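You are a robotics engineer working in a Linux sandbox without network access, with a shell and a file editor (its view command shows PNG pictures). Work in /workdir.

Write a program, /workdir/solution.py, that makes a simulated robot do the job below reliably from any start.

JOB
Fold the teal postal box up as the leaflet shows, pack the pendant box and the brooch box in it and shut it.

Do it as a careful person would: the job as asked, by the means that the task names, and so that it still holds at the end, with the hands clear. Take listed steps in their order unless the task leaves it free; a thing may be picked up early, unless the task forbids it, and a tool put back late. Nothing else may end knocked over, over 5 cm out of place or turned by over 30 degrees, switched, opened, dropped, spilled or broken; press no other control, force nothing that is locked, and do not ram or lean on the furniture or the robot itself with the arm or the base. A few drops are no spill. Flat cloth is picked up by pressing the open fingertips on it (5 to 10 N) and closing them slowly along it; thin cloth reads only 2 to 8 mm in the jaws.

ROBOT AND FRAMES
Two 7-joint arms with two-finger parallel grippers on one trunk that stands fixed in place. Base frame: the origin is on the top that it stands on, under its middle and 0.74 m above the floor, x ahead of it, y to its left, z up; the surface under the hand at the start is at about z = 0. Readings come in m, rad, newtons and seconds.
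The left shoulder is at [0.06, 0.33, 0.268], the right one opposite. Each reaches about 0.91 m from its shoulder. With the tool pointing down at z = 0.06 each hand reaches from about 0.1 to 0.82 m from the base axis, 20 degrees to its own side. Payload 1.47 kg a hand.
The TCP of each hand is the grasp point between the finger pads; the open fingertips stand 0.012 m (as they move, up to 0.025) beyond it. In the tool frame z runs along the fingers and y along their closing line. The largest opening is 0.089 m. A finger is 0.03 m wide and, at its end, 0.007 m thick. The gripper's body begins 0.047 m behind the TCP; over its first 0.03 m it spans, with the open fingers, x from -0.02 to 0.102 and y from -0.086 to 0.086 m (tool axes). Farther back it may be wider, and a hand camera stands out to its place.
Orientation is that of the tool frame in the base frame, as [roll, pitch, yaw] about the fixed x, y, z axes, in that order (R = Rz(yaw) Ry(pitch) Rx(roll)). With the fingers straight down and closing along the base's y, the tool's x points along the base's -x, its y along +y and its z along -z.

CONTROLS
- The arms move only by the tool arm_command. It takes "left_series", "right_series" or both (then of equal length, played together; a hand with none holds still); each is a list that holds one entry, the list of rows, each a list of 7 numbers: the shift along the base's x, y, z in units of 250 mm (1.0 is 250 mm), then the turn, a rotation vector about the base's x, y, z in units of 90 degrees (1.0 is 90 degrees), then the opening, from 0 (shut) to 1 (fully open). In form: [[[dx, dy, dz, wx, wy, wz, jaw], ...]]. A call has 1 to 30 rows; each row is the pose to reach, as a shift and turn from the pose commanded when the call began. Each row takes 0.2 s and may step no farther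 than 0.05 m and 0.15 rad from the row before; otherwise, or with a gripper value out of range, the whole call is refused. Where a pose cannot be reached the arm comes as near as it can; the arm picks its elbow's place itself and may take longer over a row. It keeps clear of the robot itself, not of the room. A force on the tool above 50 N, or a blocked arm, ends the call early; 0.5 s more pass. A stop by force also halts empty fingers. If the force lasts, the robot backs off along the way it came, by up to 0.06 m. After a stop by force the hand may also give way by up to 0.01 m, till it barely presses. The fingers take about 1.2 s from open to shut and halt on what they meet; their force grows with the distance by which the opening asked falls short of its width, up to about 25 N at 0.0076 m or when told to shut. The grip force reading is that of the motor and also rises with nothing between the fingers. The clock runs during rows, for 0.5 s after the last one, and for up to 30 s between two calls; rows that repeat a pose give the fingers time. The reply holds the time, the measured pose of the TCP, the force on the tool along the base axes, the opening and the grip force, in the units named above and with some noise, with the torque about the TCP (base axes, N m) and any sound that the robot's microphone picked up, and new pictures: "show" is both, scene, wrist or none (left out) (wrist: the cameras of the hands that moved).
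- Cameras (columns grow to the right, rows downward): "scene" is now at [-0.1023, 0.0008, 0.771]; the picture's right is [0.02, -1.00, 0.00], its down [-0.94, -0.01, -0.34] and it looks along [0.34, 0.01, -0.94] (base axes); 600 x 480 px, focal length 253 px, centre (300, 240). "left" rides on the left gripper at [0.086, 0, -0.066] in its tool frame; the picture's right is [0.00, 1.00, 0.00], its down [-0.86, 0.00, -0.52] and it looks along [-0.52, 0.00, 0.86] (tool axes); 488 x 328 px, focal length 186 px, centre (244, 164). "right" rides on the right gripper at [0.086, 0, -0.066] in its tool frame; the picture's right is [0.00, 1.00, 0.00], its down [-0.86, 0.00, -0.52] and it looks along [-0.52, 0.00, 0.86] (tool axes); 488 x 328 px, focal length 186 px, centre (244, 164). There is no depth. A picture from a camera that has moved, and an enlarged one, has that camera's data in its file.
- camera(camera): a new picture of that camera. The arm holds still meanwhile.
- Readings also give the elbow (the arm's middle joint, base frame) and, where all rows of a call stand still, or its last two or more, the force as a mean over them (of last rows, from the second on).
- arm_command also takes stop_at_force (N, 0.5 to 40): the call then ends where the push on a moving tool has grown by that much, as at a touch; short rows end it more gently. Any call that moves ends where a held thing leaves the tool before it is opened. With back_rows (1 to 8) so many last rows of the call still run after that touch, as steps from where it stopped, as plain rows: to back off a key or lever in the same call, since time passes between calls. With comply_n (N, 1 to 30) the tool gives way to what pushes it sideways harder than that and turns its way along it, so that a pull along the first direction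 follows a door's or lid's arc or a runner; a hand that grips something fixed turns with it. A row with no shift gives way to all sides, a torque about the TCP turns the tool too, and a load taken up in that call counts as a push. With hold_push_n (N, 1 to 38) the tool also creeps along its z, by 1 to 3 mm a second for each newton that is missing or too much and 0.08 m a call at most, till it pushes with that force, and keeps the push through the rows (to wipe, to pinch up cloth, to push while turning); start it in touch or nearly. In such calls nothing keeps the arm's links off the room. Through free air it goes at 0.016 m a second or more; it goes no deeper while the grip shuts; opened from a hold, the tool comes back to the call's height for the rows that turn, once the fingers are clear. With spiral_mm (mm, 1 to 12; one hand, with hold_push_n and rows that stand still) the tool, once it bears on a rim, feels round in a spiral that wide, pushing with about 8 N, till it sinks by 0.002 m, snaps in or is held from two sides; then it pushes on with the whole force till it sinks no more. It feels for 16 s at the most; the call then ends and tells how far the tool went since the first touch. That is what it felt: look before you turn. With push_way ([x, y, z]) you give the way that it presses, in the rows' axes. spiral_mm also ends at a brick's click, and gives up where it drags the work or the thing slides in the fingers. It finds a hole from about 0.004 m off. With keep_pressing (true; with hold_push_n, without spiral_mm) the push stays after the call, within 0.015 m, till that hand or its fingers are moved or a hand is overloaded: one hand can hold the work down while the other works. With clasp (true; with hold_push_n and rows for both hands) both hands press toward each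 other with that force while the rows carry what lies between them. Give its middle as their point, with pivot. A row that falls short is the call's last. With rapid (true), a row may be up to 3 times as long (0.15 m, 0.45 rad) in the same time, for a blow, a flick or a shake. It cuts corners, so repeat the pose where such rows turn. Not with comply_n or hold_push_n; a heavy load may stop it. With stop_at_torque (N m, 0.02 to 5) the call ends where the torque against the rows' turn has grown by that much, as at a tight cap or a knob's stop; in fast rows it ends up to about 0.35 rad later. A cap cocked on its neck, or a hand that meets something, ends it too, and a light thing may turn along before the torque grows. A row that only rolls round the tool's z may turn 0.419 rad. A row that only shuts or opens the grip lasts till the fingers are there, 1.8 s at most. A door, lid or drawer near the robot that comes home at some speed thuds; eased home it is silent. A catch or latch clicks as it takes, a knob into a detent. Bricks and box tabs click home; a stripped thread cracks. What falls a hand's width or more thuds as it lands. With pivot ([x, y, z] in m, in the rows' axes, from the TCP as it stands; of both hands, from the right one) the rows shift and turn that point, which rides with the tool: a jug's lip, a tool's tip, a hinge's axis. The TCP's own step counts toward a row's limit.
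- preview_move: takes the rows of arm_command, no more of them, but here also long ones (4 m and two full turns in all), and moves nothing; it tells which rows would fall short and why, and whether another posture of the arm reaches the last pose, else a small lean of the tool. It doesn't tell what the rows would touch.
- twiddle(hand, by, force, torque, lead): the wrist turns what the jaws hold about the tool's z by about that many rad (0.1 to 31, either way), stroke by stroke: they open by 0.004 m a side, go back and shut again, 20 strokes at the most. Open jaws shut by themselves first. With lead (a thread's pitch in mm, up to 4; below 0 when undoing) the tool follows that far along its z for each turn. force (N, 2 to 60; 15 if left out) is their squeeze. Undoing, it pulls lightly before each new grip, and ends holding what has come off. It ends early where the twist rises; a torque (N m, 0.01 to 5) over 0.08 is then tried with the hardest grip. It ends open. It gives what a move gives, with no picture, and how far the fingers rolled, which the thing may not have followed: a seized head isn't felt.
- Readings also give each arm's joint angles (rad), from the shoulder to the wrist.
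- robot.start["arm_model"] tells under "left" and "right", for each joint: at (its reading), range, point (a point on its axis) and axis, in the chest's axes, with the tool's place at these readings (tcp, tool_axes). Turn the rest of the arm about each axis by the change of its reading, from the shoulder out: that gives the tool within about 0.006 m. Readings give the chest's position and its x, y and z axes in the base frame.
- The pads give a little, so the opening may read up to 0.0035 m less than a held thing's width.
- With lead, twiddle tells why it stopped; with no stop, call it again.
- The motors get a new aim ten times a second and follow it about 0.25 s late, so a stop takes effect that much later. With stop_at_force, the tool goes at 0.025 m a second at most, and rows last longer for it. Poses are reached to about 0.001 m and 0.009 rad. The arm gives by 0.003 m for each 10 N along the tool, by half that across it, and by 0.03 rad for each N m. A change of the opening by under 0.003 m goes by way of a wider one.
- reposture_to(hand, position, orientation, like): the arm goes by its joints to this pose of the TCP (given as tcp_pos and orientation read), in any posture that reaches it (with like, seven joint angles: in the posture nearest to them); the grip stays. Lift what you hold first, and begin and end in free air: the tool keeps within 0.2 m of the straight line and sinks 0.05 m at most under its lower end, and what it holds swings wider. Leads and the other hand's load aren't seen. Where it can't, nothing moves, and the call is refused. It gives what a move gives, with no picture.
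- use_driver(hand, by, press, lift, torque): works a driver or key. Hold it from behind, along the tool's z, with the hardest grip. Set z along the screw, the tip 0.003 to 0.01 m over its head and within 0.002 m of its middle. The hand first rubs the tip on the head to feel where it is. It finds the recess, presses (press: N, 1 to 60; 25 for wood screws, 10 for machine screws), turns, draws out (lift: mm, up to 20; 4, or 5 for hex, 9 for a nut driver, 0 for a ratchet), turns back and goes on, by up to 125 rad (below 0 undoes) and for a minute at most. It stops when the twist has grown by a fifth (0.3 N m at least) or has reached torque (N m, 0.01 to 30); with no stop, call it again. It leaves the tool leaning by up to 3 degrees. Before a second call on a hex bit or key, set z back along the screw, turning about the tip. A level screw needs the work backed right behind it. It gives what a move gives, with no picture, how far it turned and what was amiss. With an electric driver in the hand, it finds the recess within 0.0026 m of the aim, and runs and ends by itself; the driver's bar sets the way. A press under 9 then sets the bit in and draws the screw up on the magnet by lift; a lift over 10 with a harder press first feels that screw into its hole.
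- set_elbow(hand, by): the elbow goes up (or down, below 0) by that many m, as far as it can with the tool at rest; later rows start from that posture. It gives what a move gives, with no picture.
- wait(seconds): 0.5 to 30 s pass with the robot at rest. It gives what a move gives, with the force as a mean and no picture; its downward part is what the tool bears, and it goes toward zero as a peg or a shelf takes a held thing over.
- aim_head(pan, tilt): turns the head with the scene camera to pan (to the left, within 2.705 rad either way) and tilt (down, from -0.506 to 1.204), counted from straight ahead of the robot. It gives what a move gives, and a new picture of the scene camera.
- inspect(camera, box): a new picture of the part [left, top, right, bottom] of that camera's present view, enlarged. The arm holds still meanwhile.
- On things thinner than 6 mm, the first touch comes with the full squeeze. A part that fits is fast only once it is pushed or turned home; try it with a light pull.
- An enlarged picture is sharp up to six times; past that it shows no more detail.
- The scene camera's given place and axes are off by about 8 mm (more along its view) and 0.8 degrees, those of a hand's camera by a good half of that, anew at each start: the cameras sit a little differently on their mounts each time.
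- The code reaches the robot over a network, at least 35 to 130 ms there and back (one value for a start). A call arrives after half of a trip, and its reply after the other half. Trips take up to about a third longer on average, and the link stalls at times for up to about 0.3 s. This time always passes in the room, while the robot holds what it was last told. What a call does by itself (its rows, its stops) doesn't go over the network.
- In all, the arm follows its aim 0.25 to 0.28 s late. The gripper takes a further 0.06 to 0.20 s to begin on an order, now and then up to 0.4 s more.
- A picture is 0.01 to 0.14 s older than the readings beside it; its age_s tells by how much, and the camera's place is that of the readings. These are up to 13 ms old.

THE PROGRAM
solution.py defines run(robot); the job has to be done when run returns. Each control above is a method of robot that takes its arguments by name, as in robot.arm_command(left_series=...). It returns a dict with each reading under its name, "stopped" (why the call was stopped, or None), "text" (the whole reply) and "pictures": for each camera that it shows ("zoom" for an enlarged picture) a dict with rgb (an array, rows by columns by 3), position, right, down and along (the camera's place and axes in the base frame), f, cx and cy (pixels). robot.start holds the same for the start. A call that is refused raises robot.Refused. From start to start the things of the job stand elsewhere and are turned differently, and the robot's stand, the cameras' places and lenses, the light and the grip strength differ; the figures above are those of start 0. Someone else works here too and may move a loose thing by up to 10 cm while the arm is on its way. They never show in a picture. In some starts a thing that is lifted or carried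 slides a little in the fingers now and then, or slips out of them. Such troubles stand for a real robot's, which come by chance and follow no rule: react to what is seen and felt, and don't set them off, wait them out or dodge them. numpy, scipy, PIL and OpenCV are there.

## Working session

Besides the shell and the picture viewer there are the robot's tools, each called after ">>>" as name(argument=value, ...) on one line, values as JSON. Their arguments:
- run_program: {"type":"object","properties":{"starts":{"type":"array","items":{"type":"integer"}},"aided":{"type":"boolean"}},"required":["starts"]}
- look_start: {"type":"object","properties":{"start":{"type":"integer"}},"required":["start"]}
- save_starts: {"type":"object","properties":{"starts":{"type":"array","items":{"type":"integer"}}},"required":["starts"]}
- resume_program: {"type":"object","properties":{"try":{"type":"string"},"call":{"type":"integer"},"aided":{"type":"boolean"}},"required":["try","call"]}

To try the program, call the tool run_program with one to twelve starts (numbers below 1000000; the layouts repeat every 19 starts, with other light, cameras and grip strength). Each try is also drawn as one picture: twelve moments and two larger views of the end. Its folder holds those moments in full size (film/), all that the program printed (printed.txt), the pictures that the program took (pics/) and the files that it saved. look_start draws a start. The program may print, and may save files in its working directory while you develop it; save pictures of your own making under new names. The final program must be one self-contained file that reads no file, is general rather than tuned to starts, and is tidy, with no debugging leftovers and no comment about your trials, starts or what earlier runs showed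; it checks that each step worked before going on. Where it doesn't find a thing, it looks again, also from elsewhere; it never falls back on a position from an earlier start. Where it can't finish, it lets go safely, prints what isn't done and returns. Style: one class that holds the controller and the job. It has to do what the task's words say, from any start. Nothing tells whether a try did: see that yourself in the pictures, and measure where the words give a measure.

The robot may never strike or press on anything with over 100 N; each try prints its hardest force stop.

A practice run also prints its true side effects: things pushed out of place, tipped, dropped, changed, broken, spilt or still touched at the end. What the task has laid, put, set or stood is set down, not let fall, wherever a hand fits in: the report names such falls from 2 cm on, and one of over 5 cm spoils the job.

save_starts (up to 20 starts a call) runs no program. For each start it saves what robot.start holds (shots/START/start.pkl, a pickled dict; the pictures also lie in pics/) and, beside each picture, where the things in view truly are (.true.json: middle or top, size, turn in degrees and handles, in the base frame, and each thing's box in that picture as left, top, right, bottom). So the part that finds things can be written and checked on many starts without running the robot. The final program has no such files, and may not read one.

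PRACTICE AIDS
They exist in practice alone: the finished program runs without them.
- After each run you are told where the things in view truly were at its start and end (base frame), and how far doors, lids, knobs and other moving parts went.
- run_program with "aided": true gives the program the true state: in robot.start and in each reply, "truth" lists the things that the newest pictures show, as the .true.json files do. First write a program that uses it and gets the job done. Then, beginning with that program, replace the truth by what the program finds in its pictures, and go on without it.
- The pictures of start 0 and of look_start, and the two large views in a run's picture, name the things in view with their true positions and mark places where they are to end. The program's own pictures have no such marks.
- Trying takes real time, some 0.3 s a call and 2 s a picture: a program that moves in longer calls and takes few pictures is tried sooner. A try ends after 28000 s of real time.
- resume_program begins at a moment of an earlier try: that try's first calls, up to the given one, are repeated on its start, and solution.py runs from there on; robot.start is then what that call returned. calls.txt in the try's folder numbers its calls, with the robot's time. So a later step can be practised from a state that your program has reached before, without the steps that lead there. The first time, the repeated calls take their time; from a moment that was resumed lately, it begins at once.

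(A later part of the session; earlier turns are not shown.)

View /workdir/pics/ends.png

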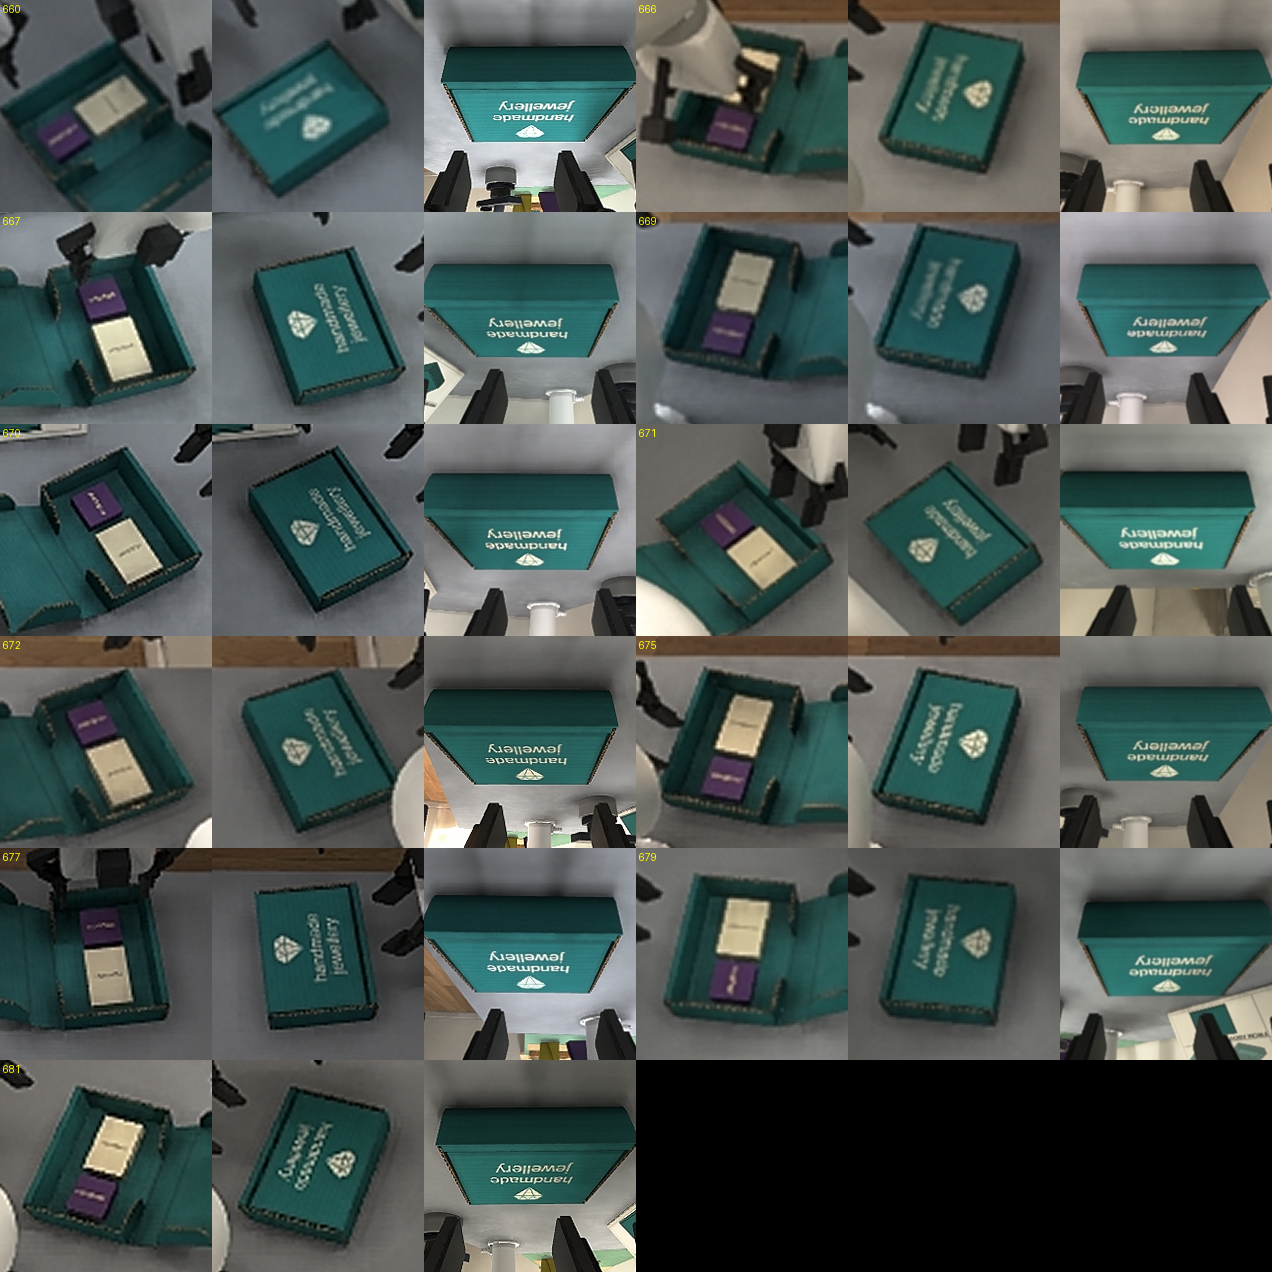

